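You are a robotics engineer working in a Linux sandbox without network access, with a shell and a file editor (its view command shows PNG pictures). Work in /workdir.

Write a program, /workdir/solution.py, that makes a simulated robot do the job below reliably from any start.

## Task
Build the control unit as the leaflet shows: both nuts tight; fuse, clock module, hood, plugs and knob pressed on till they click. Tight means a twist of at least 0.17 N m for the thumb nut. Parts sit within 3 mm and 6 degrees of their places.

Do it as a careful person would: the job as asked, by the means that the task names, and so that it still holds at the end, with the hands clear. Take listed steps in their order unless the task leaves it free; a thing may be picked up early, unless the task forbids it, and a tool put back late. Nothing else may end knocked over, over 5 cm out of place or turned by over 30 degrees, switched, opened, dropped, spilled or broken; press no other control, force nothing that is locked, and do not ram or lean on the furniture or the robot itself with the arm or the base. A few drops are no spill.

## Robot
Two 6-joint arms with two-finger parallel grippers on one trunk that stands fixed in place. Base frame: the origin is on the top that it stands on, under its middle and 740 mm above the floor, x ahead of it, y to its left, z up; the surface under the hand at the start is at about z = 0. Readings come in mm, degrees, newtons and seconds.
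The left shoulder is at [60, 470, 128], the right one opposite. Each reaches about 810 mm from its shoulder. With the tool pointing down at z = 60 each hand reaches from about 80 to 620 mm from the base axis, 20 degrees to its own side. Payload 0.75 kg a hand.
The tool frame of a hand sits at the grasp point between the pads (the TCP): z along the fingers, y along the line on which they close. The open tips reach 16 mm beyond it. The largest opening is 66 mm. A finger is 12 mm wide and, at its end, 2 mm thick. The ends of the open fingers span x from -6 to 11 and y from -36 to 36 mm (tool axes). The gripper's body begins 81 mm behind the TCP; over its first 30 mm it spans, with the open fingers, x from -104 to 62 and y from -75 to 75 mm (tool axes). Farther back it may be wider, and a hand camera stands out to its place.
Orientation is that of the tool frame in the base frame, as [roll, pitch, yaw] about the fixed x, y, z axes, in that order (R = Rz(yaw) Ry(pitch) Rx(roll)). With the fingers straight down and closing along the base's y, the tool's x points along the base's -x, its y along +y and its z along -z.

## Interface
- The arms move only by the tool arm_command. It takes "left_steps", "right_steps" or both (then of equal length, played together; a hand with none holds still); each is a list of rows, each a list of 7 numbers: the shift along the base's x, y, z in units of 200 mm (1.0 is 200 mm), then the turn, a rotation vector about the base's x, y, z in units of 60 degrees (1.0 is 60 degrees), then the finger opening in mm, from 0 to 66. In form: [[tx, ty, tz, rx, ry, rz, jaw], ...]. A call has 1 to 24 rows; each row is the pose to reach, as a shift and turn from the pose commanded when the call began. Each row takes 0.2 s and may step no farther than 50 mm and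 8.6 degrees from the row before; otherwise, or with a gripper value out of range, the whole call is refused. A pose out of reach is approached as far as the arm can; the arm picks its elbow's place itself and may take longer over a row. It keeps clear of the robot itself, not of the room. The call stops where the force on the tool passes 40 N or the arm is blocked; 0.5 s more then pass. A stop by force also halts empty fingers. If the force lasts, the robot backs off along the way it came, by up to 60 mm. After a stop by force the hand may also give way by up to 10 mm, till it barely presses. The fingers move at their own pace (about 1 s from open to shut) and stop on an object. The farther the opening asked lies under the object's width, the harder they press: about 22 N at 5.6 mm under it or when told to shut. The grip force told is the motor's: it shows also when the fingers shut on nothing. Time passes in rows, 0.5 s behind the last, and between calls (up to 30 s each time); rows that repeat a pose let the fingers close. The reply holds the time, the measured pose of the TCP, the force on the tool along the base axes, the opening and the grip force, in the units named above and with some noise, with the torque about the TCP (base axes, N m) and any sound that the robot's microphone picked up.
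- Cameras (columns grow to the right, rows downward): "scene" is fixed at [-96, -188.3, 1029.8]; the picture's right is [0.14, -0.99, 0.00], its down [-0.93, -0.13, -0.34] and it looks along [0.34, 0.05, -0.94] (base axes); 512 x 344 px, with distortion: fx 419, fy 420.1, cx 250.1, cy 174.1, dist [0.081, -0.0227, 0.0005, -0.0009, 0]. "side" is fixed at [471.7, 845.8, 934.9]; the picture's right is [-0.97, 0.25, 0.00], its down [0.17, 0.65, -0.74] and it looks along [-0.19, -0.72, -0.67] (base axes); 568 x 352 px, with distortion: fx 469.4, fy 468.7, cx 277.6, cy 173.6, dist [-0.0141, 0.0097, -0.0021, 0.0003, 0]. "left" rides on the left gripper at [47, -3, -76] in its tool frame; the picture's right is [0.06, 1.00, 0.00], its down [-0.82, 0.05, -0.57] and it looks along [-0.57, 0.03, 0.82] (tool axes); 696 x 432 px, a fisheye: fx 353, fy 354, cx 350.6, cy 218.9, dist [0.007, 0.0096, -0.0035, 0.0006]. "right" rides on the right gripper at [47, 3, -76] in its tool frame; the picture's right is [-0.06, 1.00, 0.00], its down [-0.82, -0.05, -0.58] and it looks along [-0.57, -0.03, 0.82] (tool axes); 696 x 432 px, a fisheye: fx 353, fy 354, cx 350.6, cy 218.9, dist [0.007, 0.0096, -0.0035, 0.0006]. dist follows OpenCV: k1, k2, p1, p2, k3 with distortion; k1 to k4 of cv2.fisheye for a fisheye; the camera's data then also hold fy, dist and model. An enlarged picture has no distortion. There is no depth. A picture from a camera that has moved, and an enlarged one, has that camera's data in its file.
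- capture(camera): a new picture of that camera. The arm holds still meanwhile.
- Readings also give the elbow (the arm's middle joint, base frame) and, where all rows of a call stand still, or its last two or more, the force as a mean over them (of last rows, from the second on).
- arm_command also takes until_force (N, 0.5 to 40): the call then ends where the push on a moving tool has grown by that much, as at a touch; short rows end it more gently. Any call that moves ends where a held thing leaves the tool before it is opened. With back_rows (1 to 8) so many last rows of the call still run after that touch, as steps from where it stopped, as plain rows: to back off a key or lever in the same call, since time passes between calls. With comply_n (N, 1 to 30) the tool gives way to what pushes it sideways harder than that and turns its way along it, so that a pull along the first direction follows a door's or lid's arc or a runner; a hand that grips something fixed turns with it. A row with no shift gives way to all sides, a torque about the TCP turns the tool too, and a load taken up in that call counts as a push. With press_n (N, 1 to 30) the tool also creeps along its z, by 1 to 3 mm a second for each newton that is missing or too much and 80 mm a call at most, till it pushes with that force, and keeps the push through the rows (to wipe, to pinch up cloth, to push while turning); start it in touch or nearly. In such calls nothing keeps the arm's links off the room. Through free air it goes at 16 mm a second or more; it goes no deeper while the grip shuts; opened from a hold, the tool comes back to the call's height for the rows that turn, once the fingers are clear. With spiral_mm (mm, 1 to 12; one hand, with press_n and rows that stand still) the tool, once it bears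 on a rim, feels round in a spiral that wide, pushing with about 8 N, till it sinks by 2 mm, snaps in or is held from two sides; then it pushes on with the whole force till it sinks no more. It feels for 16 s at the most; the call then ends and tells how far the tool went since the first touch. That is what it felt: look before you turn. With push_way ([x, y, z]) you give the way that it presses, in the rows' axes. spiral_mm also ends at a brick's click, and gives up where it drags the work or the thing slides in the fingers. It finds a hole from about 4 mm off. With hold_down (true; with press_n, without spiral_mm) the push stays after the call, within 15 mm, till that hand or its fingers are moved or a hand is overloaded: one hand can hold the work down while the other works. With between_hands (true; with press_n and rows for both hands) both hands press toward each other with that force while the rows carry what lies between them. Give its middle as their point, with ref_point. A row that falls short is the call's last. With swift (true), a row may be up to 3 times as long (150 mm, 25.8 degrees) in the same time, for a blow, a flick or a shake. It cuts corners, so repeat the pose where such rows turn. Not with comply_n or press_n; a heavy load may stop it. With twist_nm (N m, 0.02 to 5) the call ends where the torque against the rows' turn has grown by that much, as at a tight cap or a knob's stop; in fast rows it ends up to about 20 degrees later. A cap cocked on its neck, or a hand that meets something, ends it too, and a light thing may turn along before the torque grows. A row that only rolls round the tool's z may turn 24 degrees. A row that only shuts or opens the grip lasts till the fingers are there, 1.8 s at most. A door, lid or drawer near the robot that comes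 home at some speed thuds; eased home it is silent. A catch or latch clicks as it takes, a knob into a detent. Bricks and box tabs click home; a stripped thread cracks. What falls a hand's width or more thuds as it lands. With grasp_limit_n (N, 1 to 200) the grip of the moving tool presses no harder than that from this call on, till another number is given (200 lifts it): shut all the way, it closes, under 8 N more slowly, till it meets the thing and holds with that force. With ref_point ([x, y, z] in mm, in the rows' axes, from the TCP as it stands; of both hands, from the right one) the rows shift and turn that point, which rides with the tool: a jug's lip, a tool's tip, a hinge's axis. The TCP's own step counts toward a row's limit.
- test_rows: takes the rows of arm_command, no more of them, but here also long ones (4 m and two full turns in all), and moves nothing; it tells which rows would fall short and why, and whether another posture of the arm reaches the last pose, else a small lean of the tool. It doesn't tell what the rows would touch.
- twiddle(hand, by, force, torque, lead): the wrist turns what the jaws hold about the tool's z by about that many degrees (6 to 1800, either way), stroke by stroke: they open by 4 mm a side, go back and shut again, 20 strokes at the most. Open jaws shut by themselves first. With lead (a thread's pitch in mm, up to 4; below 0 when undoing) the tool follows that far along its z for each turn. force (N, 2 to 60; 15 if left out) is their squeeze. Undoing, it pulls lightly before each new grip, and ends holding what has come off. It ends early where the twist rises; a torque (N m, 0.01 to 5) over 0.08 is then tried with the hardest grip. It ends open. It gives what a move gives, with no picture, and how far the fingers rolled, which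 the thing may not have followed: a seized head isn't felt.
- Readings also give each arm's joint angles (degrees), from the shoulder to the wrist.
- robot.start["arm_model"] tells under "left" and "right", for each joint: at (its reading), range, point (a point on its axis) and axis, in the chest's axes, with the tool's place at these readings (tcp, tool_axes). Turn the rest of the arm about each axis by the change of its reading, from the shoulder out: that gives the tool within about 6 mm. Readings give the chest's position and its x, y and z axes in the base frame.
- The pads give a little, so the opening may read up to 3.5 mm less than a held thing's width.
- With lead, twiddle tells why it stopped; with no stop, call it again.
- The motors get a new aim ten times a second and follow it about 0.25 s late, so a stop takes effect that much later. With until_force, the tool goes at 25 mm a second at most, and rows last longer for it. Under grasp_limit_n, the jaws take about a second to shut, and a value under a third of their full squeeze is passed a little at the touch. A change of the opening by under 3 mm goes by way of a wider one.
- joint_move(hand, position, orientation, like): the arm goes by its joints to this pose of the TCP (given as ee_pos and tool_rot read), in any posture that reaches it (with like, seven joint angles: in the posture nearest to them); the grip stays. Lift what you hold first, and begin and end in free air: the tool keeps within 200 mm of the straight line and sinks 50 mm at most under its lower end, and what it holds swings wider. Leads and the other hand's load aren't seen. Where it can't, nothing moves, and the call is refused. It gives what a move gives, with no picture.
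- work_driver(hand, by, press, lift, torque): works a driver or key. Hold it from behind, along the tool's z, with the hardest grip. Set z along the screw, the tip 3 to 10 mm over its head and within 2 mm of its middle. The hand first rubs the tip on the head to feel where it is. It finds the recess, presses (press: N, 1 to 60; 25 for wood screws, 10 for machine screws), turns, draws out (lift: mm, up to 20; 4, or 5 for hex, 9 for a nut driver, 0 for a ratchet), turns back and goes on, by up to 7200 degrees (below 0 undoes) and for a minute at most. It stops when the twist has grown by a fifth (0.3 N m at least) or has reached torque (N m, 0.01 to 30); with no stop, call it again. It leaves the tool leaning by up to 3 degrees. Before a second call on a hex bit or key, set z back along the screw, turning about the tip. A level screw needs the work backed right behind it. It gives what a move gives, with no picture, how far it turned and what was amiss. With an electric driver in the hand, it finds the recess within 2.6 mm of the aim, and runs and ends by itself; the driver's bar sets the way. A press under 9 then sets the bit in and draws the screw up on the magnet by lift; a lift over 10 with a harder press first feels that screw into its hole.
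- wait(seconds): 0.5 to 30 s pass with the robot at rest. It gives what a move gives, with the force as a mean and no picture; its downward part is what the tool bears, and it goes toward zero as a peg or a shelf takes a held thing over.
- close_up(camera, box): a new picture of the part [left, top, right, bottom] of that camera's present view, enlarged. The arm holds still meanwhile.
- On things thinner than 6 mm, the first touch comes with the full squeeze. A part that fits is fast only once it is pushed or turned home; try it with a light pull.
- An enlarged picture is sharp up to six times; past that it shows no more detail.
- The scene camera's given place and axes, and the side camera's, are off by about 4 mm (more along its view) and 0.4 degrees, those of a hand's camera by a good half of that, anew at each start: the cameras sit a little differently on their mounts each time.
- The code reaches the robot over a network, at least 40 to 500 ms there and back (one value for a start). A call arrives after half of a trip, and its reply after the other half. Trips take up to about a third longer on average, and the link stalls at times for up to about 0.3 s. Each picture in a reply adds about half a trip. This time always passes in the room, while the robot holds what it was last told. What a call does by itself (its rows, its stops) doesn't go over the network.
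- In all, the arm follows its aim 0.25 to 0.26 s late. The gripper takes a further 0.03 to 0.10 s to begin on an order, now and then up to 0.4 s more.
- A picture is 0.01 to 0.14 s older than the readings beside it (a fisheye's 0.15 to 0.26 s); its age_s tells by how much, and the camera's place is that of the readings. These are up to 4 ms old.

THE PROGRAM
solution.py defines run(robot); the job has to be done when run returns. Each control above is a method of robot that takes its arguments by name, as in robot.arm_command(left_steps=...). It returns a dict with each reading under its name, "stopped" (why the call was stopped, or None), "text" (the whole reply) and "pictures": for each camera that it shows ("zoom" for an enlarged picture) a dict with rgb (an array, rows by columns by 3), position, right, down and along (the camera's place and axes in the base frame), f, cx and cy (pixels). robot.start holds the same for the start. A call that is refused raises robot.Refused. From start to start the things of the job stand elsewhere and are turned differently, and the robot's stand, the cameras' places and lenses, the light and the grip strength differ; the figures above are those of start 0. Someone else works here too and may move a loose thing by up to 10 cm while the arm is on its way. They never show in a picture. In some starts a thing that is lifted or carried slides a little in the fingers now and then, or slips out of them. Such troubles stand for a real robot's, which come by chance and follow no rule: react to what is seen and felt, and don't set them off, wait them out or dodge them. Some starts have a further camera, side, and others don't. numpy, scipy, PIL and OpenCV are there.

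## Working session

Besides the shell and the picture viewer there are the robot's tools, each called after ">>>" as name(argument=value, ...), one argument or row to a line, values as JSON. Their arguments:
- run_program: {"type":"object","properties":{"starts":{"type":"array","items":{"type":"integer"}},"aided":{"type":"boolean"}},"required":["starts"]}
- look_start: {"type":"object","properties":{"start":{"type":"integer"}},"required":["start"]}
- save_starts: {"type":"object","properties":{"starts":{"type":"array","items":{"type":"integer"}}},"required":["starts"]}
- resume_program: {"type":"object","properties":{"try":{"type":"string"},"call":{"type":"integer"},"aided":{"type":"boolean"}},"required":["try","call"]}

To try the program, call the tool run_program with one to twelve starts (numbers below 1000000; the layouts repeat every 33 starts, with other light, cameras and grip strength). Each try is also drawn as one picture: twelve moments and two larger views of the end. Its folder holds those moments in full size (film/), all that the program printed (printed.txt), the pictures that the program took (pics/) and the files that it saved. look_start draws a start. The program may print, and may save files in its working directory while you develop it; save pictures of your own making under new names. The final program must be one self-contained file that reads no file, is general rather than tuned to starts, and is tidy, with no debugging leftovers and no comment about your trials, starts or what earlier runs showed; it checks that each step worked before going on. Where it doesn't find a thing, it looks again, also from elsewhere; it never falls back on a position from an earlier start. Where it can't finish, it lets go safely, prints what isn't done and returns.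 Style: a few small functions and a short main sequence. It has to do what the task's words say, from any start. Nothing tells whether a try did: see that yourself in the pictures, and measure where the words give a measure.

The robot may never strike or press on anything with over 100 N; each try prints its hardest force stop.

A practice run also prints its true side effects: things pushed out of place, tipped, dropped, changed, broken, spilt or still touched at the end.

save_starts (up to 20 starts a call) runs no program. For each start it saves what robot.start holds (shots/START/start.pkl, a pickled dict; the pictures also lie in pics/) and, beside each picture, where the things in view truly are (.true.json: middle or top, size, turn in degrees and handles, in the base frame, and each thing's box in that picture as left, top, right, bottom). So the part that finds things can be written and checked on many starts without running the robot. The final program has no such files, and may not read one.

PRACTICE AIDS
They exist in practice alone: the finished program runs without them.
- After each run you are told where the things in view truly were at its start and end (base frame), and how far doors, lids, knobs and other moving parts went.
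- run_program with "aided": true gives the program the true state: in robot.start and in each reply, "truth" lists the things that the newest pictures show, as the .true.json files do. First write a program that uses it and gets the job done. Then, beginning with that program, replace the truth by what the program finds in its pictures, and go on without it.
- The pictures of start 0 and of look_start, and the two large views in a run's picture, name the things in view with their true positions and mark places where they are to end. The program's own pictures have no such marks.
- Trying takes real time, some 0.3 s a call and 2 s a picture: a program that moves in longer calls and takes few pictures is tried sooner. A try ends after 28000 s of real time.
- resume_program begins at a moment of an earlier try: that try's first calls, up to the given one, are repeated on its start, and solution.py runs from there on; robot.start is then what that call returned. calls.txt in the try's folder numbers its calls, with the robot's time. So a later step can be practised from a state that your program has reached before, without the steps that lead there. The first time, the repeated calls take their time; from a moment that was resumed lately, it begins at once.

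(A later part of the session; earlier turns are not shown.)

```bash
cd /workdir && cat src/i_planning.py src/j_bench.py
```

```text
# ---------------------------------------------------------------- planning a move

# Where a part may be pinched: the point, the direction of closing (none for any diameter) and the width.
GRIPS = {
    'supply board': [((-32, 3, 10), X, 23.7), ((-32, 3, 10), Y, 21.8)],
    'logic board': [((38, 6, 9.5), X, 15.8), ((38, 6, 9.5), Y, 18.4)],
    'display board': [((-15, 1.6, 12), Y, 37.9)],
    'hood': [((0, 0, 64), Y, 58)],
    'spacer': [((0, 0, 14), None, 14), ((0, 0, 11), Z, 22)],
    'nut': [((0, 0, 10), None, 23.8)],
    'knob': [((0, 0, 9), None, 21.7), ((0, 0, 8), Z, 16)],
    'fuse': [((0, 0, 15), X, 18.7), ((0, 0, 15), Y, 4.8), ((0, 0, 1.5), X, 14.3), ((4.6, 0, 9.7), Z, 18.6), ((-4.6, 0, 9.7), Z, 18.6)],
    'clock module': [((0, 0, 14), Y, 13.5), ((0, 0, 14), X, 23.4)],
    'green plug': [((0, 0, 19.5), Y, 12.6), ((0, 0, 19.5), X, 23.6)],
    'orange plug': [((0, 0, 19.5), Y, 12.6), ((0, 0, 19.5), X, 18.5)],
}
PAD = np.array([3.4, 0, 10.5])  # in the tool's axes; the pad reaches 5 mm farther to the tip and to each side
TILTS = (0, 12, 25, 35, 45, 55, 70, 90, 110, 125, 135, 145, 160, 180)
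STEEPEST, TRAVEL_HEIGHT = 57, 120
STEADY_REACH = 600  # an arm stretched farther is too unsteady to fit a part


@dataclass
class Grasp:
    """The tool's pose in the axes of the thing that it holds."""
    arm: Arm
    pose: np.ndarray
    width: float
    opening: float
    cost: float


class Relief:
    """How high things stand on the bench, mm by mm."""
    CORNER, SIZE = np.array([-200, -800]), (1000, 1650)

    def __init__(self, things, floor):
        self.heights = np.full(self.SIZE, floor, np.float32)
        self.heights[:, abs(np.arange(self.SIZE[1]) + self.CORNER[1]) > SIDE_LIMIT] = 999
        for corner, tops in [thing.relief for thing in things]:
            i, j = corner - self.CORNER
            part = self.heights[i:i + tops.shape[0], j:j + tops.shape[1]]
            np.maximum(part, tops, out=part)
        self.widened = functools.cache(lambda spare, heights=self.heights: cv2.dilate(heights, np.ones((2 * spare + 1,) * 2)))

    def cells(self, points):
        return tuple(np.clip(np.rint(points[:, :2] - self.CORNER), 0, np.array(self.SIZE) - 1).astype(int).T)

    def clears(self, points, spare):
        """Whether the points can come straight down to where they are, with so many mm to spare on all sides."""
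        return (points[:, 2] - self.widened(max(spare, 0))[self.cells(points)]).min() > min(spare, 0)


def spins(kind):
    """The turns after which a part looks the same."""
    ends = [np.eye(4), shift(0, 0, 22) @ turn(Y * 180)] if kind == 'spacer' else [np.eye(4)]
    step = 15 if kind in ROUND else 180 if SHAPES[kind].small else 360
    return np.array([turn(Z * spin) @ end for spin in range(0, 360, step) for end in ends])


def lean(tools):
    """How awkwardly the tool leans."""
    tilt = angle(tools[..., :3, 2], -Z)
    return np.where(tilt < STEEPEST, tilt / 15 + 12 * abs(tools[..., 2, 1]), np.inf)


def strain(arm, tools, start):
    """A cost for running the joints near their ends, and far from the angles at the start."""
    q = arm.angles(tools)
    margin = np.minimum(reach_margin(arm, q), reach_margin(arm, arm.angles(raised(tools, 40))))
    return np.where(margin > 3, 12 / np.maximum(margin, 3) + abs(q - start).max(-1) / 150, np.inf)


@functools.cache
def pinches(kind):
    """Poses of the tool, in the part's axes, that pinch it, and the widths."""
    tilts = [tilt for tilt in range(-179, 181) if abs(tilt) in TILTS[:None if SHAPES[kind].small else 3]]
    found = []
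    for point, closing, width in GRIPS[kind]:
        across = [turn(Z * spin)[:3, 1] for spin in range(0, 360, 15)] if closing is None else [closing, -closing]
        for way, tilt in itertools.product(across, tilts):
            found.append((shift(*point) @ align(Y, way) @ turn(Y * tilt) @ DOWN @ shift(*-PAD), width))
    return tuple(map(np.array, zip(*found)))


def grasps(thing, arms, relief, spare):
    """The ways to pick the thing up with so much room to spare, the handiest first."""
    poses, widths = pinches(thing.kind)
    up, floor, found = thing.pose[2, :3], thing.corners[:, 2].min(), []
    tools = thing.pose @ turn(Z * np.degrees(np.arctan2(up[1], up[0])) * (thing.kind in ROUND)) @ poses
    costs = lean(tools) + np.array([strain(arm, tools, arm.wanted) for arm in arms])
    for i in np.flatnonzero((costs.min(0) < np.inf) & (abs(tools[:, 2, 1]) < 0.6)):
        for margin, extra in itertools.product((12, 7), (0, 2, 4)):
            opening = min(widths[i] + margin, 66)
            points = apply(tools[i], hand_points(opening, widths[i]))
            lift = max(floor + 0.6 - points[:, 2].min(), 0) + extra
            if lift * abs(tools[i, 2, :3]).max() < 4.5 and relief.clears(points + Z * lift, spare):
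                pose = inverse(thing.pose) @ raised(tools[i], lift)
                found += [Grasp(arm, pose, widths[i], opening, cost + extra / 3 + 9 / margin)
                          for arm, cost in zip(arms, costs[:, i]) if cost < np.inf]
                break
    return sorted(found, key=lambda grasp: grasp.cost)


def moves(thing, options, relief, spare):
    """The grasps and poses to leave the thing at that the hand has room for, the cheapest first.

    Each option is a grasp with a stack of poses and their costs.
    """
    rated = []
    for grasp, poses, costs in options:
        tools = poses @ grasp.pose
        costs = costs + grasp.cost + 1.5 * lean(tools) + strain(grasp.arm, tools, grasp.arm.angles(thing.pose @ grasp.pose))
        rated += [(cost, grasp, pose) for cost, pose in zip(costs, poses) if cost < np.inf]
    for _, grasp, pose in sorted(rated, key=lambda option: option[0])[:3000]:
        if relief.clears(apply(pose @ grasp.pose, hand_points(grasp.width + 6, grasp.width)), spare):
            yield grasp, pose


def turns_left(kind, up):
    """How many quarter turns a part that rests with this direction up still needs."""
    tilt = angle(up, Z)
    return round((abs(tilt - 90) if kind == 'fuse' else min(tilt, 180 - tilt) if kind == 'spacer' else tilt) / 90)


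def settings_down(thing, ways, spots):
    """Ways to lay the thing on a free spot, the more upright the better."""
    for grasp in ways:
        side = np.cross(grasp.pose[:3, 1], Z)
        ups = [Y, -Y] if thing.kind == 'fuse' else [Z, -Z, side, -side] if thing.shape.small else [Z]
        for up in ups if abs(grasp.pose[2, 1]) < 0.5 or thing.kind == 'fuse' else [-grasp.pose[:3, 2]]:
            if angle(up, -grasp.pose[:3, 2]) < STEEPEST:
                rest = align(up, Z) @ shift(*-thing.shape.centre)
                poses = turn(np.arange(0, 360, 30)[:, None] * Z) @ raised(rest, -thing.at(rest).corners[:, 2].min())
                yield from ((grasp, shift(*spot) @ poses, 20 * turns_left(thing.kind, up) + i / 3) for i, spot in enumerate(spots))


# ---------------------------------------------------------------- the bench

class Bench:
    """The arms and what is known of the things. The unit is the base with all that has been put on it."""

    def __init__(self, robot):
        self.arms = [Arm(robot, side) for side in ('left', 'right')]
        stands = [disc('any', *arm.shoulder[:2], width, 0, height) for arm in self.arms for width, height in [(252, 45), (226, 200)]]
        mast = [disc('any', 0, 0, width, 0, height) for width, height in [(128, 45), (96, 120), (50, 400)]]
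        self.fixed = [Thing(Solid([block]), np.eye(4)) for block in stands + mast]
        self.furniture, self.loose, self.unit = [], [], [Thing(SHAPES['base'], np.eye(4), 'base')]
        self.floor, self.busy = 0, None
        self.random, self.failures = np.random.default_rng(0), 0  # after failures, other ways are tried

    @property
    def base(self):
        return self.unit[0]

    @property
    def top(self):
        return [thing for thing in self.unit if not thing.shape.small][-1]

    @property
    def clicks(self):
        return sum(arm.clicks for arm in self.arms)

    def nearer_arm(self, point):
        return min(self.arms, key=lambda arm: np.linalg.norm(point - arm.shoulder))

    def things(self, but=None):
        return [thing for thing in self.fixed + self.furniture + self.loose + self.unit if thing is not but]

    def relief(self, but=None):
        return Relief(self.things(but), self.floor)

    def survey(self, parts):
        """Looks over the whole bench for the furniture, the unit and these parts."""
        self.make_way()
        views = survey(self.arms, self.random.uniform(-20, 20, 3) * [1, 1, 0.5] * (self.failures > 1))
        if self.arms[0].grey is None:
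            self.fixed += leaflets(calibrate(self.arms, views))
            for arm in self.arms:
                arm.grey = bench_grey([view for view in views if view.arm is arm])
        dump_views(views)  #DBG
        self.furniture = take_stock(views, ['tray', 'foam'], self.fixed, self.floor)
        found = take_stock(views, [self.top.kind], self.fixed + self.furniture, self.floor + self.top.pose[2, 3] - self.base.pose[2, 3])
        if not found:
            raise Trouble('the unit is not to be seen')
        self.unit = carried(self.unit, self.top.pose, found[0].pose)
        self.floor = self.base.pose[2, 3]
        found = take_stock(views, sorted(parts, key=lambda kind: kind != 'hood') + ['rack'], self.fixed + self.furniture + self.unit, self.floor)
        self.furniture += [thing for thing in found if thing.kind == 'rack']
        self.loose = [thing for thing in found if thing.kind != 'rack']
        log('survey', self.floor, *['%s:%.2f' % (t.kind[:4], t.dbg[0]) for t in self.furniture + self.loose])  #DBG

    def track(self, views, cover=()):
        """Finds the unit anew in close views, for it slides on the bench."""
        found = []
        for x, y in [(0, 0), *itertools.product((-6, 6), repeat=2), (12, 0), (-12, 0), (0, 12), (0, -12)]:
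            things = carried(self.unit, np.eye(4), shift(x, y, 0))
            large = [things[0]] + [thing for thing in things[1:] if thing.kind == self.top.kind]
            others = [*cover, *(thing for thing in things if thing not in large)]
            fitted = fit(large, views, 5, others, spread=(3, 3, 0.7, 0.2, 0.2, 3))
            found.append((outline(fitted[-1], views, [*others, *fitted]), fitted[0].pose))
            if found[0][0] > 0.5:
                break
        score, pose = max(found, key=lambda pair: pair[0])
        log('track', gap(self.base.pose, pose), *[q for q, _ in found], pic=(views[-1], [*views[-1].cover[1:], *carried(self.unit, self.base.pose, pose)]))  #DBG
        if score < 0.2:
            raise Trouble('the unit is not where it was')
        self.unit = carried(self.unit, self.base.pose, pose)

    def free_spots(self, thing, relief, count=5):
        """Open places that both arms reach, apart from each other."""
        grid = np.stack(np.meshgrid(np.arange(100, 420, 10), np.arange(-200, 120, 10), [self.floor]), -1).reshape(-1, 3)
        clear = cv2.distanceTransform(np.uint8(relief.heights < self.floor + 1), cv2.DIST_L2, 5)[relief.cells(grid)] - thing.shape.radius
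        reach = np.max([np.linalg.norm(grid - arm.shoulder, axis=1) for arm in self.arms], axis=0)
        worth = np.where(clear > 8, np.minimum(clear, 45) - np.maximum(reach - 500, 0) / 4, -np.inf)
        spots = []
        while len(spots) < count and worth.max() > -np.inf:
            spots.append(grid[worth.argmax()])
            worth[np.linalg.norm(grid - spots[-1], axis=1) < 50] = -np.inf
        return spots

    def grasps(self, thing, relief, spare):
        ways = grasps(thing, self.arms, relief, spare)
        for grasp in ways:
            grasp.cost += self.random.uniform(0, 2 * self.failures)
        return ways

    def mounting(self, thing, goal, relief, spare):
        reach = {arm: np.linalg.norm((goal[:3, 3] - arm.shoulder)[:2]) for arm in self.arms}
        options = [(grasp, goal @ spins(thing.kind), reach[grasp.arm] / 100) for grasp in self.grasps(thing, relief, spare)
                   if reach[grasp.arm] < max(STEADY_REACH, min(reach.values()) + 1)]
        return next(moves(thing, options, relief, min(spare, 1)), None)

    def layings(self, thing, ways, relief):
        return moves(thing, settings_down(thing, ways, self.free_spots(thing, relief)), relief, 3)

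    def plan(self, thing, goal):
        """A grasp, the pose to take the thing to, and whether that is the goal or only a spot to grasp it anew."""
        relief, left = self.relief(thing), turns_left(thing.kind, thing.pose[2, :3])
        for spare in (2, 0, -3):
            move = self.mounting(thing, goal, relief, spare)
            if move:
                return *move, True
            for grasp, pose in itertools.islice(self.layings(thing, self.grasps(thing, relief, spare)[:60], relief), 12):
                after = turns_left(thing.kind, pose[2, :3])
                if after < left or after == left > 0 and np.linalg.norm(thing.at(pose).centre - thing.centre) > 30 or (
                        self.mounting(thing.at(pose), goal, relief, 2)):
                    return grasp, pose, False
        raise Trouble(f'there is no way to grasp the {thing.kind}')

    def make_way(self, arm=None):
        """Parks the arm that was last at work, unless it is this one."""
        if self.busy not in (arm, None):
            lift(self.busy)
            park(self.busy)
        self.busy = arm

    def go(self, arm, pose, jaw=None):
        """Up, across and down to the pose."""
        self.make_way(arm)
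        lift(arm)
        arm.swing(perch(arm, pose), jaw)
        if not np.allclose(perch(arm, pose), pose):
            arm.slide(pose)

    def look(self, arm, points, tool=None, jaw=None):
        """Enlarged pictures of the points from two sides, with the hand turned about as the given tool."""
        middle, size, views = (points.min(0) + points.max(0)) / 2, np.ptp(points, axis=0).max(), []
        height = max(TRAVEL_HEIGHT + 18, points[:, 2].max() + 0.5 * size)
        start = arm.wanted if tool is None else arm.angles(tool)
        for side in (45, -45):
            poses = np.array([tool_pose([*middle[:2], height], heading, pitch) @ shift(10, side, 0)
                              for heading in range(0, 360, 15) for pitch in (0, -12, 12)])
            self.go(arm, handiest(arm, poses, start), jaw)
            views.append(arm.close_up(points, 1.2 + 25 / size))
        return views

    def examine(self, thing, grasp):
        """Finds a loose part again from close by."""
        views = self.look(grasp.arm, thing.corners, thing.pose @ grasp.pose, grasp.opening)
        cover, relief = self.things(thing), self.relief(thing)
        fitted, = fit([thing], views, 8, cover)
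        found = [(credit(fitted, views, cover, relief), fitted)]
        if thing.shape.small:
            place = np.r_[fitted.centre[:2], max(self.floor, fitted.corners[:, 2].min() - 8)]
            found.append(search(thing.kind, views, place, attitudes(thing.kind, thorough=True), cover, relief))
        score, fitted = max(found, key=lambda pair: pair[0])
        fitted, = fit([fitted], views, 2, cover)
        log('examine', grasp.arm.side, gap(thing.pose, fitted.pose), 'tilt', angle(fitted.pose[:3, 2], Z), *[q for q, _ in found], pic=(views[1], [fitted]))  #DBG
        if score < 0.22:
            raise Trouble(f'the {thing.kind} is not where it was')
        self.loose[self.loose.index(thing)] = fitted
        return fitted

    def strays(self, kind):
        """Looks for such a part lying on the unit."""
        views = self.look(self.nearer_arm(self.base.centre), np.vstack([thing.corners for thing in self.unit]), jaw=66)
        self.track(views)
        level, heading = self.base.own(apply(self.top.pose, self.top.shape.blocks[0][2]))[0, 2], rotvec(self.base.pose)[2]
        if SHAPES[kind].small:
            places, turns = itertools.product(range(-72, 73, 24), (-12, 12), [level]), attitudes(kind, thorough=True)
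        else:
            places, turns = [(0, 0, z) for z in np.arange(level, 80, 16)], sum((attitudes(kind, heading + spin) for spin in (-8, 0, 8)), [])
        relief = self.relief()
        found = [search(kind, views, place, turns, self.unit, relief) for place in apply(self.base.pose, list(places))]
        found = [(score, thing) for score, thing in found if all(np.linalg.norm(thing.centre - part.centre) > 9 for part in self.unit)]
        log('strays', *[q for q, _ in found])  #DBG
        return [thing for score, thing in sorted(found, key=lambda pair: -pair[0])[:1] if score > 0.25]


def carried(things, start, end):
    """The things, moved along with a frame that goes from one pose to another."""
    return [thing.at(end @ inverse(start) @ thing.pose) for thing in things]


def handiest(arm, poses, start):
    q = arm.angles(poses)
    return poses[np.argmin(lean(poses) + np.maximum(8 - reach_margin(arm, q), 0) + abs(q - start).max(1) / 40)]


def perch(arm, tool):
    """The pose above the given one from which the hand, and what it holds, can swing over everything."""
    outward = np.cross(Z, unit((tool[:3, 3] - arm.shoulder) * [1, 1, 0]))
    corners = np.vstack([hand(66, 66).corners] + ([arm.held.corners] if arm.held else []))
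    poses = [nudged(tool, np.r_[0, 0, 0, tilt * outward]) for tilt in (0, 10, -10, 20, -20, 30)]
    poses = np.array([raised(pose, max(TRAVEL_HEIGHT - apply(pose, corners)[:, 2].min(), 0)) for pose in poses])
    return poses[np.argmax(np.minimum(reach_margin(arm, arm.angles(poses)), 2))]


def lift(arm):
    if strides(arm.pose, perch(arm, arm.pose), STRIDE) > 0.2:
        arm.slide(perch(arm, arm.pose))
```

```bash
cd /workdir && cat src/k_handling.py src/m_main.py; cat dev/S.py dev/D.py dev/t_plan.py dev/lg.sh dev/ed.py dev/mont.py
```

```text
# ---------------------------------------------------------------- picking up and setting down

def pick(bench, thing, grasp):
    """Takes a loose part, after a last look at it from just above."""
    arm, cover = grasp.arm, bench.things(thing)
    bench.go(arm, raised(thing.pose @ grasp.pose, 35), grasp.opening)
    views = [arm.close_up(thing.corners, 1.5)]
    fitted, = fit([thing], views, 4, cover, (3, 3, 0.1, 0.3, 0.3, 0.01 if thing.kind in ROUND else 3))
    log('hover', gap(thing.pose, fitted.pose), outline(fitted, views, cover), 'tilt', angle(-(thing.pose @ grasp.pose)[:3, 2], Z), grasp.pose[:3, 3], pic=(views[0], [fitted]))  #DBG
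    if outline(fitted, views, cover) < 0.2:
        raise Trouble(f'the {thing.kind} is not where it was')
    tool = fitted.pose @ grasp.pose
    arm.slide(raised(tool, 20), speed=80)
    arm.creep(tool, 2)
    arm.bear(tool[2, 3] + 0.3, 5, 3)
    arm.ease()
    arm.grip(0)
    log('shut', gap(tool, arm.pose), arm.read('opening'), grasp.width)  #DBG
    if abs(arm.read('opening') - grasp.width + 1) > 3:
        raise Trouble(f'the fingers missed the {thing.kind}')
    arm.held = thing.at(shift(*(inverse(arm.pose) @ tool)[:3, 3] * [1, 0, 1]) @ inverse(grasp.pose))
    bench.loose.remove(thing)
    arm.slide(raised(arm.pose, 20), speed=50)


def look_in_hand(arm, points=()):
    """Sees how the held part sits in the fingers, in a picture that also takes in the points."""
    view = arm.close_up(np.vstack([apply(arm.pose, arm.held.corners), *points]), 1.4)
    expected, found = view.cover.pop(), []
    for pitch, slid in itertools.product((0, -12, 12, -24, 24), (0, 5)):
        start = expected.at(view.tool @ shift(*PAD + Z * slid) @ turn(Y * pitch) @ shift(*-PAD) @ arm.held.pose)
        thing, = fit([start], [view], 4 if start.shape.small else 8, spread=(2, 0.7, 1.5, 2, 6, 2), axes=view.tool)
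        found.append((outline(thing, [view]) * (0.9 if found else 1), thing))
        if found[0][0] > 0.6:
            break
    score, thing = max(found, key=lambda pair: pair[0])
    log('in hand', gap(inverse(view.tool) @ expected.pose @ shift(*expected.shape.centre), inverse(view.tool) @ thing.pose @ shift(*thing.shape.centre)), *[q for q, _ in found], arm.read('opening'), pic=(view, [thing]))  #DBG
    if score < 0.25 or arm.read('opening') < 2:
        raise Trouble(f'the {thing.kind} is not in the fingers as it was')
    arm.held = thing.at(inverse(view.tool) @ thing.pose)
    view.cover.append(thing)
    return view


def let_go(arm):
    """Opens the fingers a little and rises."""
    arm.ease()
    arm.held = None
    arm.grip(arm.read('opening') + 8)
    arm.slide(raised(arm.pose, 25), speed=60)


def set_down(bench, arm, pose):
    thing, tool = arm.held.at(pose), pose @ inverse(arm.held.pose)
    bench.go(arm, raised(tool, 25))
    arm.creep(raised(tool, 5), 2)
    arm.bear(tool[2, 3] - 1.5, 4.5, 4)
    log('down', gap(tool, arm.pose))  #DBG
    let_go(arm)
    bench.loose.append(thing)
    return thing


def fetch(bench, kind, place):
    """Picks up such a part, setting it down and grasping it anew till it is held so that it can be mounted.

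    Gives the arm, and the place turned as the part will sit there.
    """
    parts = [thing for thing in bench.loose if thing.kind == kind]
    if not parts:
        raise Trouble(f'no {kind} is to be seen')
    thing, goal = min(parts, key=lambda part: np.linalg.norm(part.centre - bench.base.centre)), bench.base.pose @ place
    for _ in range(5):
        thing = bench.examine(thing, bench.plan(thing, goal)[0])
        grasp, pose, final = bench.plan(thing, goal)
        pick(bench, thing, grasp)
        if final:
            return grasp.arm, inverse(bench.base.pose) @ pose
        thing = set_down(bench, grasp.arm, pose)
    raise Trouble(f'the {kind} could not be turned upright')


def free_hand(bench):
    """Lays what the working hand holds on a free spot, and lifts the hand."""
    arm = bench.busy
    if arm and arm.held and arm.read('opening') > 2:
        lift(arm)
        thing, width = arm.held.at(arm.pose @ arm.held.pose), arm.read('opening')
        for _, pose in bench.layings(thing, [Grasp(arm, inverse(arm.held.pose), width, width, 0)], bench.relief()):
            set_down(bench, arm, pose)
            return
    if arm:
        let_go(arm)


# ---------------------------------------------------------------- mounting

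CLICKING = ('fuse', 'clock module', 'hood', 'green plug', 'orange plug', 'knob')


def guide_for(bench, kind):
    """That piece of the unit which guides such a part, and what may hide it."""
    if bench.top.kind == 'hood':
        display = [thing for thing in bench.unit if 'board' in thing.kind][-1]
        return Thing(SHAPES['terminals'], display.pose), bench.unit[bench.unit.index(bench.top) + 1:]
    guide = bench.top if kind in CLICKING and kind != 'hood' else bench.base
    return guide, [thing for thing in bench.unit if thing is not guide]


def line_up(bench, arm, place, entry):
    """Brings the held part over its place and measures both; gives the tool's pose with the part at home."""
    tool, small = bench.base.pose @ place @ inverse(arm.held.pose), arm.held.shape.small
    corners, whole = apply(tool, arm.held.corners), np.vstack([thing.corners for thing in bench.unit])
    height = entry + 22 if small else max(entry + 22, whole[:, 2].max() - corners[:, 2].min() + 12)
    bench.go(arm, shift(*tool[:3, 1] * [1, 1, 0] * (40 if small else 70)) @ perch(arm, raised(tool, height)))
    views = [arm.close_up(whole)]
    if small:
        arm.slide(perch(arm, raised(tool, height)))
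    arm.slide(raised(tool, height), speed=100)
    views.append(look_in_hand(arm, [corners]))
    bench.track(views)
    guide, cover = guide_for(bench, arm.held.kind)
    fitted, = fit([guide], views, 1.5, cover, (0.5, 0.5, 0.1, 0.1, 0.1, 0.3))
    log('guide', gap(guide.pose, fitted.pose), outline(fitted, views, cover))  #DBG
    return fitted.pose @ inverse(guide.pose) @ bench.base.pose @ place @ inverse(arm.held.pose)


def close_in(arm, tool):
    """Creeps down to the pose, starting anew till the tool ends right on it."""
    for attempt in range(5):
        if attempt or angle(arm.pose[:3, 2], tool[:3, 2]) > 1.5:
            height = max(arm.pose[2, 3] - tool[2, 3], 18)
            arm.take_bearings()
            arm.slide(raised(tool, height + 14), speed=80)
            arm.slide(raised(tool, height), speed=80)
        miss = arm.creep(tool, 4)
        log(' close in', miss, gap(tool, arm.pose))  #DBG
        if miss < 0.7 + 0.1 * attempt:
            return


def thread_on(bench, arm, place, entry):
    """Gets the held part into its guide, trying anew where it meets the rim; gives the tool's height at home."""
    kind, clicks = arm.held.kind, arm.clicks
    for attempt in range(6):
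        aside = shift(*turn(Z * 90 * attempt)[:3, 0] * 0.8 * (attempt > 1))
        tool = line_up(bench, arm, place, entry)
        home = tool @ arm.held.pose
        close_in(arm, aside @ raised(tool, entry + 2))
        arm.bear(tool[2, 3] + entry - 4.5, 13 if kind in CLICKING else 7, 6.5)
        if arm.clicks > clicks:
            return tool[2, 3]
        look_in_hand(arm)
        ends = np.outer([-0.35, 0.35], X * arm.held.shape.size)
        depths = entry - (apply(arm.pose @ arm.held.pose, ends) - apply(home, ends))[:, 2]
        log('probe', gap(home, arm.pose @ arm.held.pose), depths, arm.read('contact_force'))  #DBG
        if depths.min() > 1.7:
            return (home @ inverse(arm.held.pose))[2, 3]
        arm.ease()
        arm.slide(raised(arm.pose, 20), speed=50)
    raise Trouble(f'the {kind} does not go in')


def mount(bench, kind, place, entry):
    """Fetches such a part, lowers it to its place, presses it there if it is one that clicks, and lets go."""
    arm, place = fetch(bench, kind, place)
    clicks = arm.clicks
    height = thread_on(bench, arm, place, entry)
    if kind in CLICKING and arm.clicks == clicks:
        arm.bear(height - 6, 22)
    elif kind not in CLICKING:
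        arm.bear(height + 0.5, 7, 14)
    log('home', arm.pose[2, 3] - height, arm.read('contact_force'))  #DBG
    let_go(arm)


def press(bench, point):
    """Presses on a point with the shut fingertips till something clicks."""
    arm, relief = bench.nearer_arm(point), bench.relief()
    poses = [tool_pose(point, heading) @ shift(-PAD[0], 0, -15.5) for heading in range(0, 360, 15)]
    poses = [pose for pose in poses if relief.clears(apply(raised(pose, 9), hand_points(0, 0)), 1)] or poses
    tool = handiest(arm, np.array(poses), arm.wanted)
    bench.go(arm, raised(tool, 22), 0)
    close_in(arm, raised(tool, 3))
    arm.bear(tool[2, 3] - 14, 24)
    arm.ease()
    arm.slide(raised(arm.pose, 20), speed=50)


def inspect(bench, kind, place, entry):
    """Looks at a place on the unit; gives how high above it such a part stands there, or None if none does."""
    part = Thing(SHAPES[kind], bench.base.pose @ place, kind)
    arm = bench.busy or bench.nearer_arm(part.centre)
    views = bench.look(arm, apply(part.pose, part.shape.centre + (part.shape.corners - part.shape.centre) * (3 if part.shape.small else 1)), jaw=66)
    bench.track(views, [part])
    home = bench.base.pose @ place
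    starts = [part.at(raised(home, height)) for height in ([0, entry / 2, entry] if entry < 15 else [0])]
    found = [fit(fit([start], views, 4, bench.unit), views, 2, bench.unit)[0] for start in starts]
    seen_part = max(found, key=lambda thing: agreement(thing, views, bench.unit))
    miss = gap(home, seen_part.pose)
    log('placed', miss, outline(seen_part, views, bench.unit), agreement(seen_part, views, bench.unit), pic=(views[0], [seen_part, *bench.unit]))  #DBG
    askew = max(angle(seen_part.pose[:3, 2], home[:3, 2]), abs(miss[5]) * (kind not in ROUND))
    aside = np.linalg.norm((seen_part.centre - part.at(home).centre)[:2])
    if agreement(seen_part, views, bench.unit) > 0.2 and aside < 2.7 and askew < (9 if part.shape.small else 4):
        return miss[2]


# ---------------------------------------------------------------- the job

# The leaflet's steps: the part, its place in the axes of the base, and how high above that it enters its guide.
STEPS = [
    ('supply board', (0, 0, 15), 57), ('fuse', (8, 3, 17.4), 7),
    *[('spacer', (*post, 16.6), 55.4) for post in POSTS], ('logic board', (0, 0, 38.6), 33.4), ('clock module', (4, 3, 41.4), 6.8),
    *[('spacer', (*post, 40.2), 31.8) for post in POSTS], ('display board', (0, 0, 62.2), 9.8),
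    *[('nut', (*post, 63.8), 8.2) for post in POSTS], ('hood', (0, 0, 6.6), 14),
    ('green plug', (-15, 14, 71.8), 10.3), ('orange plug', (19, 14, 71.8), 10.3), ('knob', (19, -11, 84.2), 10),
]
CLICKING = ('fuse', 'clock module', 'hood', 'green plug', 'orange plug', 'knob')


def install(bench, kind, place, entry):
    arm, place = fetch(bench, kind, shift(*place))
    clicked = mount(bench, arm, place, entry)
    part = inspect(bench, arm, kind, place)
    if kind in CLICKING and not clicked:
        press(bench, arm, apply(part.pose, [0, 0, part.shape.size[2]]))
        part = inspect(bench, arm, kind, place)
    bench.unit.append(part.at(bench.unit[0].pose @ place))


def recover(bench):
    """Lays down what is held and lifts the hand."""
    arm = bench.busy
    if arm:
        arm.held = None
        arm.grip(arm.read('opening') + 8)
        lift(arm)
"""loads all source pieces into one namespace"""
import glob,os
os.environ.setdefault('OPENBLAS_NUM_THREADS','1')
for _f in sorted(glob.glob('/workdir/src/[a-z]_*.py')):
    exec(compile(open(_f).read(),_f,'exec'),globals())
np.set_printoptions(precision=2,suppress=True,linewidth=200)
cv2.setNumThreads(1)
_pics=[0]
def log(*a,pic=None):
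    import D
    if pic is not None:
        _pics[0]+=1; D.save_ov(pic[0],pic[1],'p%03d_%s'%(_pics[0],str(a[0]).replace(' ','_'))); a=a+('[p%d]'%_pics[0],)
    with open('log.txt','a') as f: print(*[('%.2f'%x if isinstance(x,(float,np.floating)) else x.round(1) if isinstance(x,np.ndarray) else x) for x in a],file=f)
def jlog(a):
    import pickle
    if hasattr(a,'dbg') and 'runs' in os.getcwd():
        with open('jlog.pkl','ab') as f: pickle.dump((a.side,a.reply['clock'],a.shoulder,*a.dbg,a.wanted,a.ways,joints(a.shoulder,a.reading),a.read('contact_force')),f)

def heard(reply):
    for l in reply['text'].split('\n'):
        if l.strip() and not l.startswith(('left_','right_','chest','clock','stops so far')) and 'joints allow' not in l and ('pics/' not in l): log('   **',l)
def dump_views(views):
    import D
    D.dump([D.pack(v) for v in views],'survey%d.pkl'%len(glob.glob('survey*.pkl')))
"""dev helpers"""
import pickle,json,glob,time
from S import *
def pack(v,**kw):
    d={k:x for k,x in v.__dict__.items() if k in('pose','focal','centre','dist','reading','jaw','mask')}
    d['png']=cv2.imencode('.png',v.rgb)[1]; d['side']=v.arm.side if hasattr(v,'arm') else None; d.update(kw); return d
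def unpack(d):
    v=View.__new__(View); v.__dict__.update(d); v.rgb=cv2.imdecode(d['png'],1); v.blurred={}; return v
def load(f): return [unpack(d) for d in pickle.load(open(f,'rb'))]
def dump(vs,f): pickle.dump(vs,open(f,'wb'))
def truth_of(start):
    th={}
    for f in sorted(glob.glob(f'/workdir/shots/{start%33}/pics/*.true.json')):
        for t in json.load(open(f))['things']: th[(t['name'],tuple(t['centre']))]=t
    return list(th.values())
import os
def start_no(): return int(os.getcwd().split('start')[-1].split('_')[0])
def quick_arms(robot):
    arms=[Arm(robot,s) for s in ('left','right')]
    for a,e in zip(arms,pickle.load(open(f'/workdir/data/errors{start_no()}.pkl','rb'))): a.errors=e
    sv=load(f'/workdir/data/survey{start_no()}.pkl'); dress(sv,sv)
    for a in arms: a.grey=[v.arm.grey for v in sv if v.side==a.side][0]
    return arms

class FakeArm: pass
def dress(vs,survey):
    """gives loaded views their arm's grey and fingers"""
    G=np.stack(np.meshgrid(np.arange(450,50,-8.),np.arange(300,-500,-8.),[0],indexing='ij'),-1).reshape(-1,3)
    arms={}
    for side in ('left','right'):
        a=arms[side]=FakeArm(); a.side=side; px=[]
        for v in survey:
            if v.side!=side: continue
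            uv=v.pixels(G[v.shows(G)&(unit(v.pose[:3,3]-G)[...,2]>0.62)]).astype(int); uv=uv[v.mask[uv[:,1],uv[:,0]]>0]; px.append(v.rgb[uv[:,1],uv[:,0]])
        a.grey=np.median(np.vstack(px),axis=0)
    for v in vs:
        v.arm=arms[v.side]; s=1 if v.side=='right' else -1
        M=shift(47,2.8*s,-75.8); M[:3,:3]=Rotation.from_matrix(np.array([[-.06*s,1,0],[-.82,-.05*s,-.575],[-.57,-.035*s,.82]]).T).as_matrix()
        v.cover=[Thing(Solid(hand(v.jaw+5,v.jaw-5).blocks[4:]),v.pose@inverse(M))]
    return vs
def kind_of(t):
    n=t['name']
    if 'plug' in n: return 'green plug' if t['size'][0]>22 else 'orange plug'
    return {'control unit base':'base','control unit hood':'hood','thumb nut':'nut','control knob':'knob','blade fuse':'fuse'}.get(n,n)
def overlay(v,items,gain=1.0):
    im=(np.clip(v.rgb/v.arm.grey*0.5*gain,0,1)**0.75*255).astype(np.uint8)[...,::-1].copy()
    for t in items:
        sp,P=seen(t,t.shape.edges,v,items,5000)
        for p in v.pixels(P): cv2.circle(im,(int(p[0]*16),int(p[1]*16)),16,(255,0,255),-1,cv2.LINE_AA,4)
    return im
def true_things(s):
    return [Thing(SHAPES[k],T,k) for k,q,T,t in pickle.load(open(f'/workdir/data/true{s}.pkl','rb'))]
def save_ov(v,items,name): cv2.imwrite(name+'.jpg',overlay(v,items))
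class FakeRobot:
    def __init__(s,n): s.start=pickle.load(open(f'/workdir/shots/{n}/start.pkl','rb'))
def quick_bench(robot,n=None):
    n=start_no() if n is None else n
    B=Bench(robot); sv=load(f'/workdir/data/survey{n}.pkl'); dress(sv,sv)
    for a,e in zip(B.arms,pickle.load(open(f'/workdir/data/errors{n}.pkl','rb'))):
        a.errors=e; a.grey=[v.arm.grey for v in sv if v.side==a.side][0]
    W=true_things(n); B.unit=[t for t in W if t.kind=='base']; B.loose=[t for t in W if t.kind!='base']; B.floor=B.unit[0].pose[2,3]; B.views=sv
    F=[Thing(SHAPES[k],T,k) for k,T in pickle.load(open(f'/workdir/data/found{n}.pkl','rb'))]
    B.furniture=[t for t in F if t.kind in FURNITURE]; B.fixed+=leaflets(pickle.load(open(f'/workdir/data/cloud{n}.pkl','rb')))
    return B

class Counted:
    """counts the calls, for checkpoints"""
    def __init__(s,robot,n=0): s.robot,s.n,s.start,s.Refused=robot,n,robot.start,robot.Refused
    def __getattr__(s,name):
        def f(**kw): s.n+=1; return getattr(s.robot,name)(**kw)
        return f
def checkpoint(B,tag):
    r=B.arms[0].robot; strip=lambda ts:[(t.kind or t.shape,t.pose) for t in ts]
    d=dict(n=r.n,arms=[{k:(v if k!='held' or v is None else strip([v])[0]) for k,v in a.__dict__.items() if k!='robot'} for a in B.arms],floor=B.floor,busy=B.busy and B.busy.side,**{k:strip(getattr(B,k)) for k in('fixed','furniture','loose','unit')})
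    for a in d['arms']: a['reply']={k:v for k,v in a['reply'].items() if k!='pictures'}
    dump(d,'ck_%s.pkl'%tag); log('checkpoint',tag,'call',r.n,'clock',max(a.reply['clock'] for a in B.arms))
def restore(robot,f):
    d=pickle.load(open(f,'rb')); r=Counted(robot,d['n']) if robot else None; B=Bench.__new__(Bench); B.arms=[]
    th=lambda k,T:Thing(SHAPES[k],T,k) if isinstance(k,str) else Thing(k,T)
    for x in d['arms']:
        a=Arm.__new__(Arm); a.__dict__.update(x); a.robot=r; a.held=a.held and th(*a.held); B.arms.append(a)
    for k in('fixed','furniture','loose','unit'): setattr(B,k,[th(*x) for x in d[k]])
    B.random,B.failures=np.random.default_rng(0),0; B.floor=d['floor']; B.busy={a.side:a for a in B.arms}.get(d['busy']); return B
import sys; sys.path[:0]=['/workdir/dev']
from D import *
for s in map(int,sys.argv[1:]):
    B=quick_bench(FakeRobot(s),s); out=[]; t0=time.time()
    for kind,p,_ in STEPS:
        goal=B.base.pose@shift(*p); c=[t for t in B.loose if t.kind==kind]; txt=kind[:2]+':'
        if not c: B.unit.append(Thing(SHAPES[kind],goal,kind)); continue
        t=min(c,key=lambda part: np.linalg.norm(part.centre - B.base.centre))
        for i in range(4):
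            try: g,pose,final=B.plan(t,goal)
            except Trouble as e: txt+='FAIL'; break
            a,b=angle(-(t.pose@g.pose)[:3,2],Z),angle(-(pose@g.pose)[:3,2],Z)
            txt+=g.arm.side[0]+('%d/%d'%(a,b) if max(a,b)>9 else '')+('' if final else '>'); B.loose.remove(t); t=t.at(pose); B.loose.append(t)
            if final: break
        B.loose.remove(t); B.unit.append(t.at(goal)); out.append(txt)
    print(s,'%.0fs'%(time.time()-t0),' '.join(out),flush=True)
#!/bin/bash
# lg.sh run start [exclude-regex] [width]
sed 's/  */ /g; s/\[ /[/g; s/ \]/]/g; s/-0\. /0 /g; s/\. / /g' /workdir/runs/$1_start$2/log.txt | grep -v "joints allow\|stops so far\|test_rows\|${3:-creep}" | cut -c1-${4:-160}
def sub(f,a,b,c=1):
    s=open(f).read(); assert a in s,(f,a); open(f,'w').write(s.replace(a,b) if c==0 else s.replace(a,b,c))
def between(f,a,b,new):
    s=open(f).read(); i=s.index(a); j=s.index(b,i) if b else len(s); open(f,'w').write(s[:i]+new+s[j:])
import sys,cv2,numpy as np
def mont(ims,cols,out='/workdir/pics/m1.png',w=None,labels=None):
    ims=[cv2.imread(i) if isinstance(i,str) else i for i in ims]
    if w: ims=[cv2.resize(i,(w,int(round(w*i.shape[0]/i.shape[1]))),interpolation=cv2.INTER_AREA if i.shape[1]>w else cv2.INTER_CUBIC) for i in ims]
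    H=max(i.shape[0] for i in ims);W=max(i.shape[1] for i in ims)
    ims=[np.pad(i,((0,H-i.shape[0]),(0,W-i.shape[1]),(0,0))) for i in ims]
    if labels:
        for i,l in zip(ims,labels): cv2.putText(i,str(l),(4,16),0,0.5,(0,0,0),3); cv2.putText(i,str(l),(4,16),0,0.5,(0,255,255),1)
    while len(ims)%cols: ims.append(np.zeros_like(ims[0]))
    cv2.imwrite(out,np.vstack([np.hstack(ims[i:i+cols]) for i in range(0,len(ims),cols)]))
if __name__=='__main__':
    cols=int(sys.argv[1]); w=int(sys.argv[2]); fs=sys.argv[3:]
    mont(fs,cols,w=w,labels=[f.split('/')[-1][:-4] for f in fs])
```

View /workdir/start0/pics/000_scene.png

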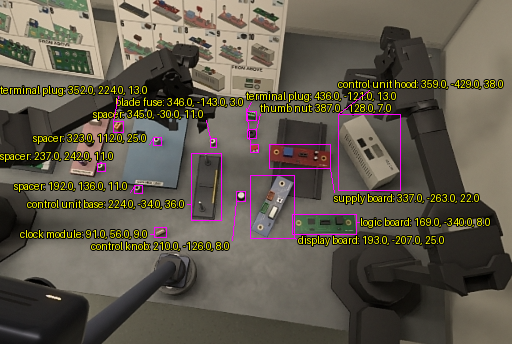

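```bash
cd /workdir && mkdir -p /tmp/w && cd /tmp/w && (python3 /workdir/dev/t_plan.py 0 1 2 3 4 5 6 & python3 /workdir/dev/t_plan.py 7 9 10 11 14 16 17; wait); ls /workdir/pics | head -50
```

```text
7 7s su:r fu:r>r34/54 sp:r25/24 sp:l lo:r cl:r sp:r23/24 sp:l41/54 di:r nu:r32/25 nu:l ho:r gr:l13/11 or:l kn:l49/34
0 8s su:r fu:r43/45 sp:r sp:l lo:FAIL cl:r sp:l sp:l di:r nu:r nu:l ho:r gr:r or:l kn:r
1 5s su:r fu:l>r34/54 sp:r sp:r40/44 lo:r25/25 cl:l13/12 sp:r sp:l di:r nu:r nu:l ho:r gr:r or:r kn:r
9 10s su:r fu:FAIL sp:r sp:r lo:r cl:r sp:r24/24 sp:l di:r nu:r nu:l ho:r gr:l33/35>r>r>r> or:l11/12 kn:l
2 6s su:r fu:r>r34/54 sp:r sp:r lo:r6/12>r cl:r sp:l>r sp:r45/44 di:r nu:r nu:r24/24 ho:r gr:r or:r46/44 kn:r
10 7s su:r fu:l>l54/35 sp:l sp:l13/11 lo:r cl:l sp:l sp:l10/11 di:r nu:l nu:r ho:r gr:l or:l14/11 kn:r9/0
3 7s su:r fu:l44/44 sp:l sp:r lo:r cl:l sp:l sp:l>r di:r nu:l nu:l>r ho:r gr:l or:r kn:l7/11
11 8s su:r fu:l>r54/34 sp:r sp:r lo:r9/0 cl:r sp:l sp:l>r di:r nu:l nu:l35/55>r20/20>r>r34/54 ho:r gr:r or:l12/11 kn:r
4 8s su:r fu:r37/54 sp:l sp:l53/35>r lo:r cl:l>r>r54/34 sp:l sp:l>r di:r nu:r nu:r ho:r gr:r or:r kn:r2/12
14 8s su:r fu:FAIL sp:r sp:l33/55>r lo:r cl:r sp:l>l54/34 sp:l di:r nu:r nu:l ho:r gr:r or:l11/11 kn:r
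5 12s su:r fu:FAIL sp:r sp:r lo:r cl:l>r sp:r30/55 sp:l13/11 di:r10/11 nu:r nu:r13/11 ho:r gr:r46/44 or:l>r35/54 kn:l9/11
16 8s su:r fu:l12/11>l54/34 sp:r sp:r lo:r cl:r sp:l sp:l>r di:r22/0 nu:r nu:r ho:r gr:r12/11 or:l27/25 kn:r12/11
6 5s su:r18/0 fu:l>r44/44 sp:l sp:r lo:r9/0 cl:r sp:l50/35 sp:r24/24 di:r nu:r nu:r25/24 ho:FAIL gr:l or:r12/11 kn:r
17 4s su:r fu:r35/54 sp:r sp:r lo:r cl:l sp:r sp:r11/12 di:r nu:r nu:r35/35 ho:r gr:l or:r kn:r
m1.png
m2.png
```

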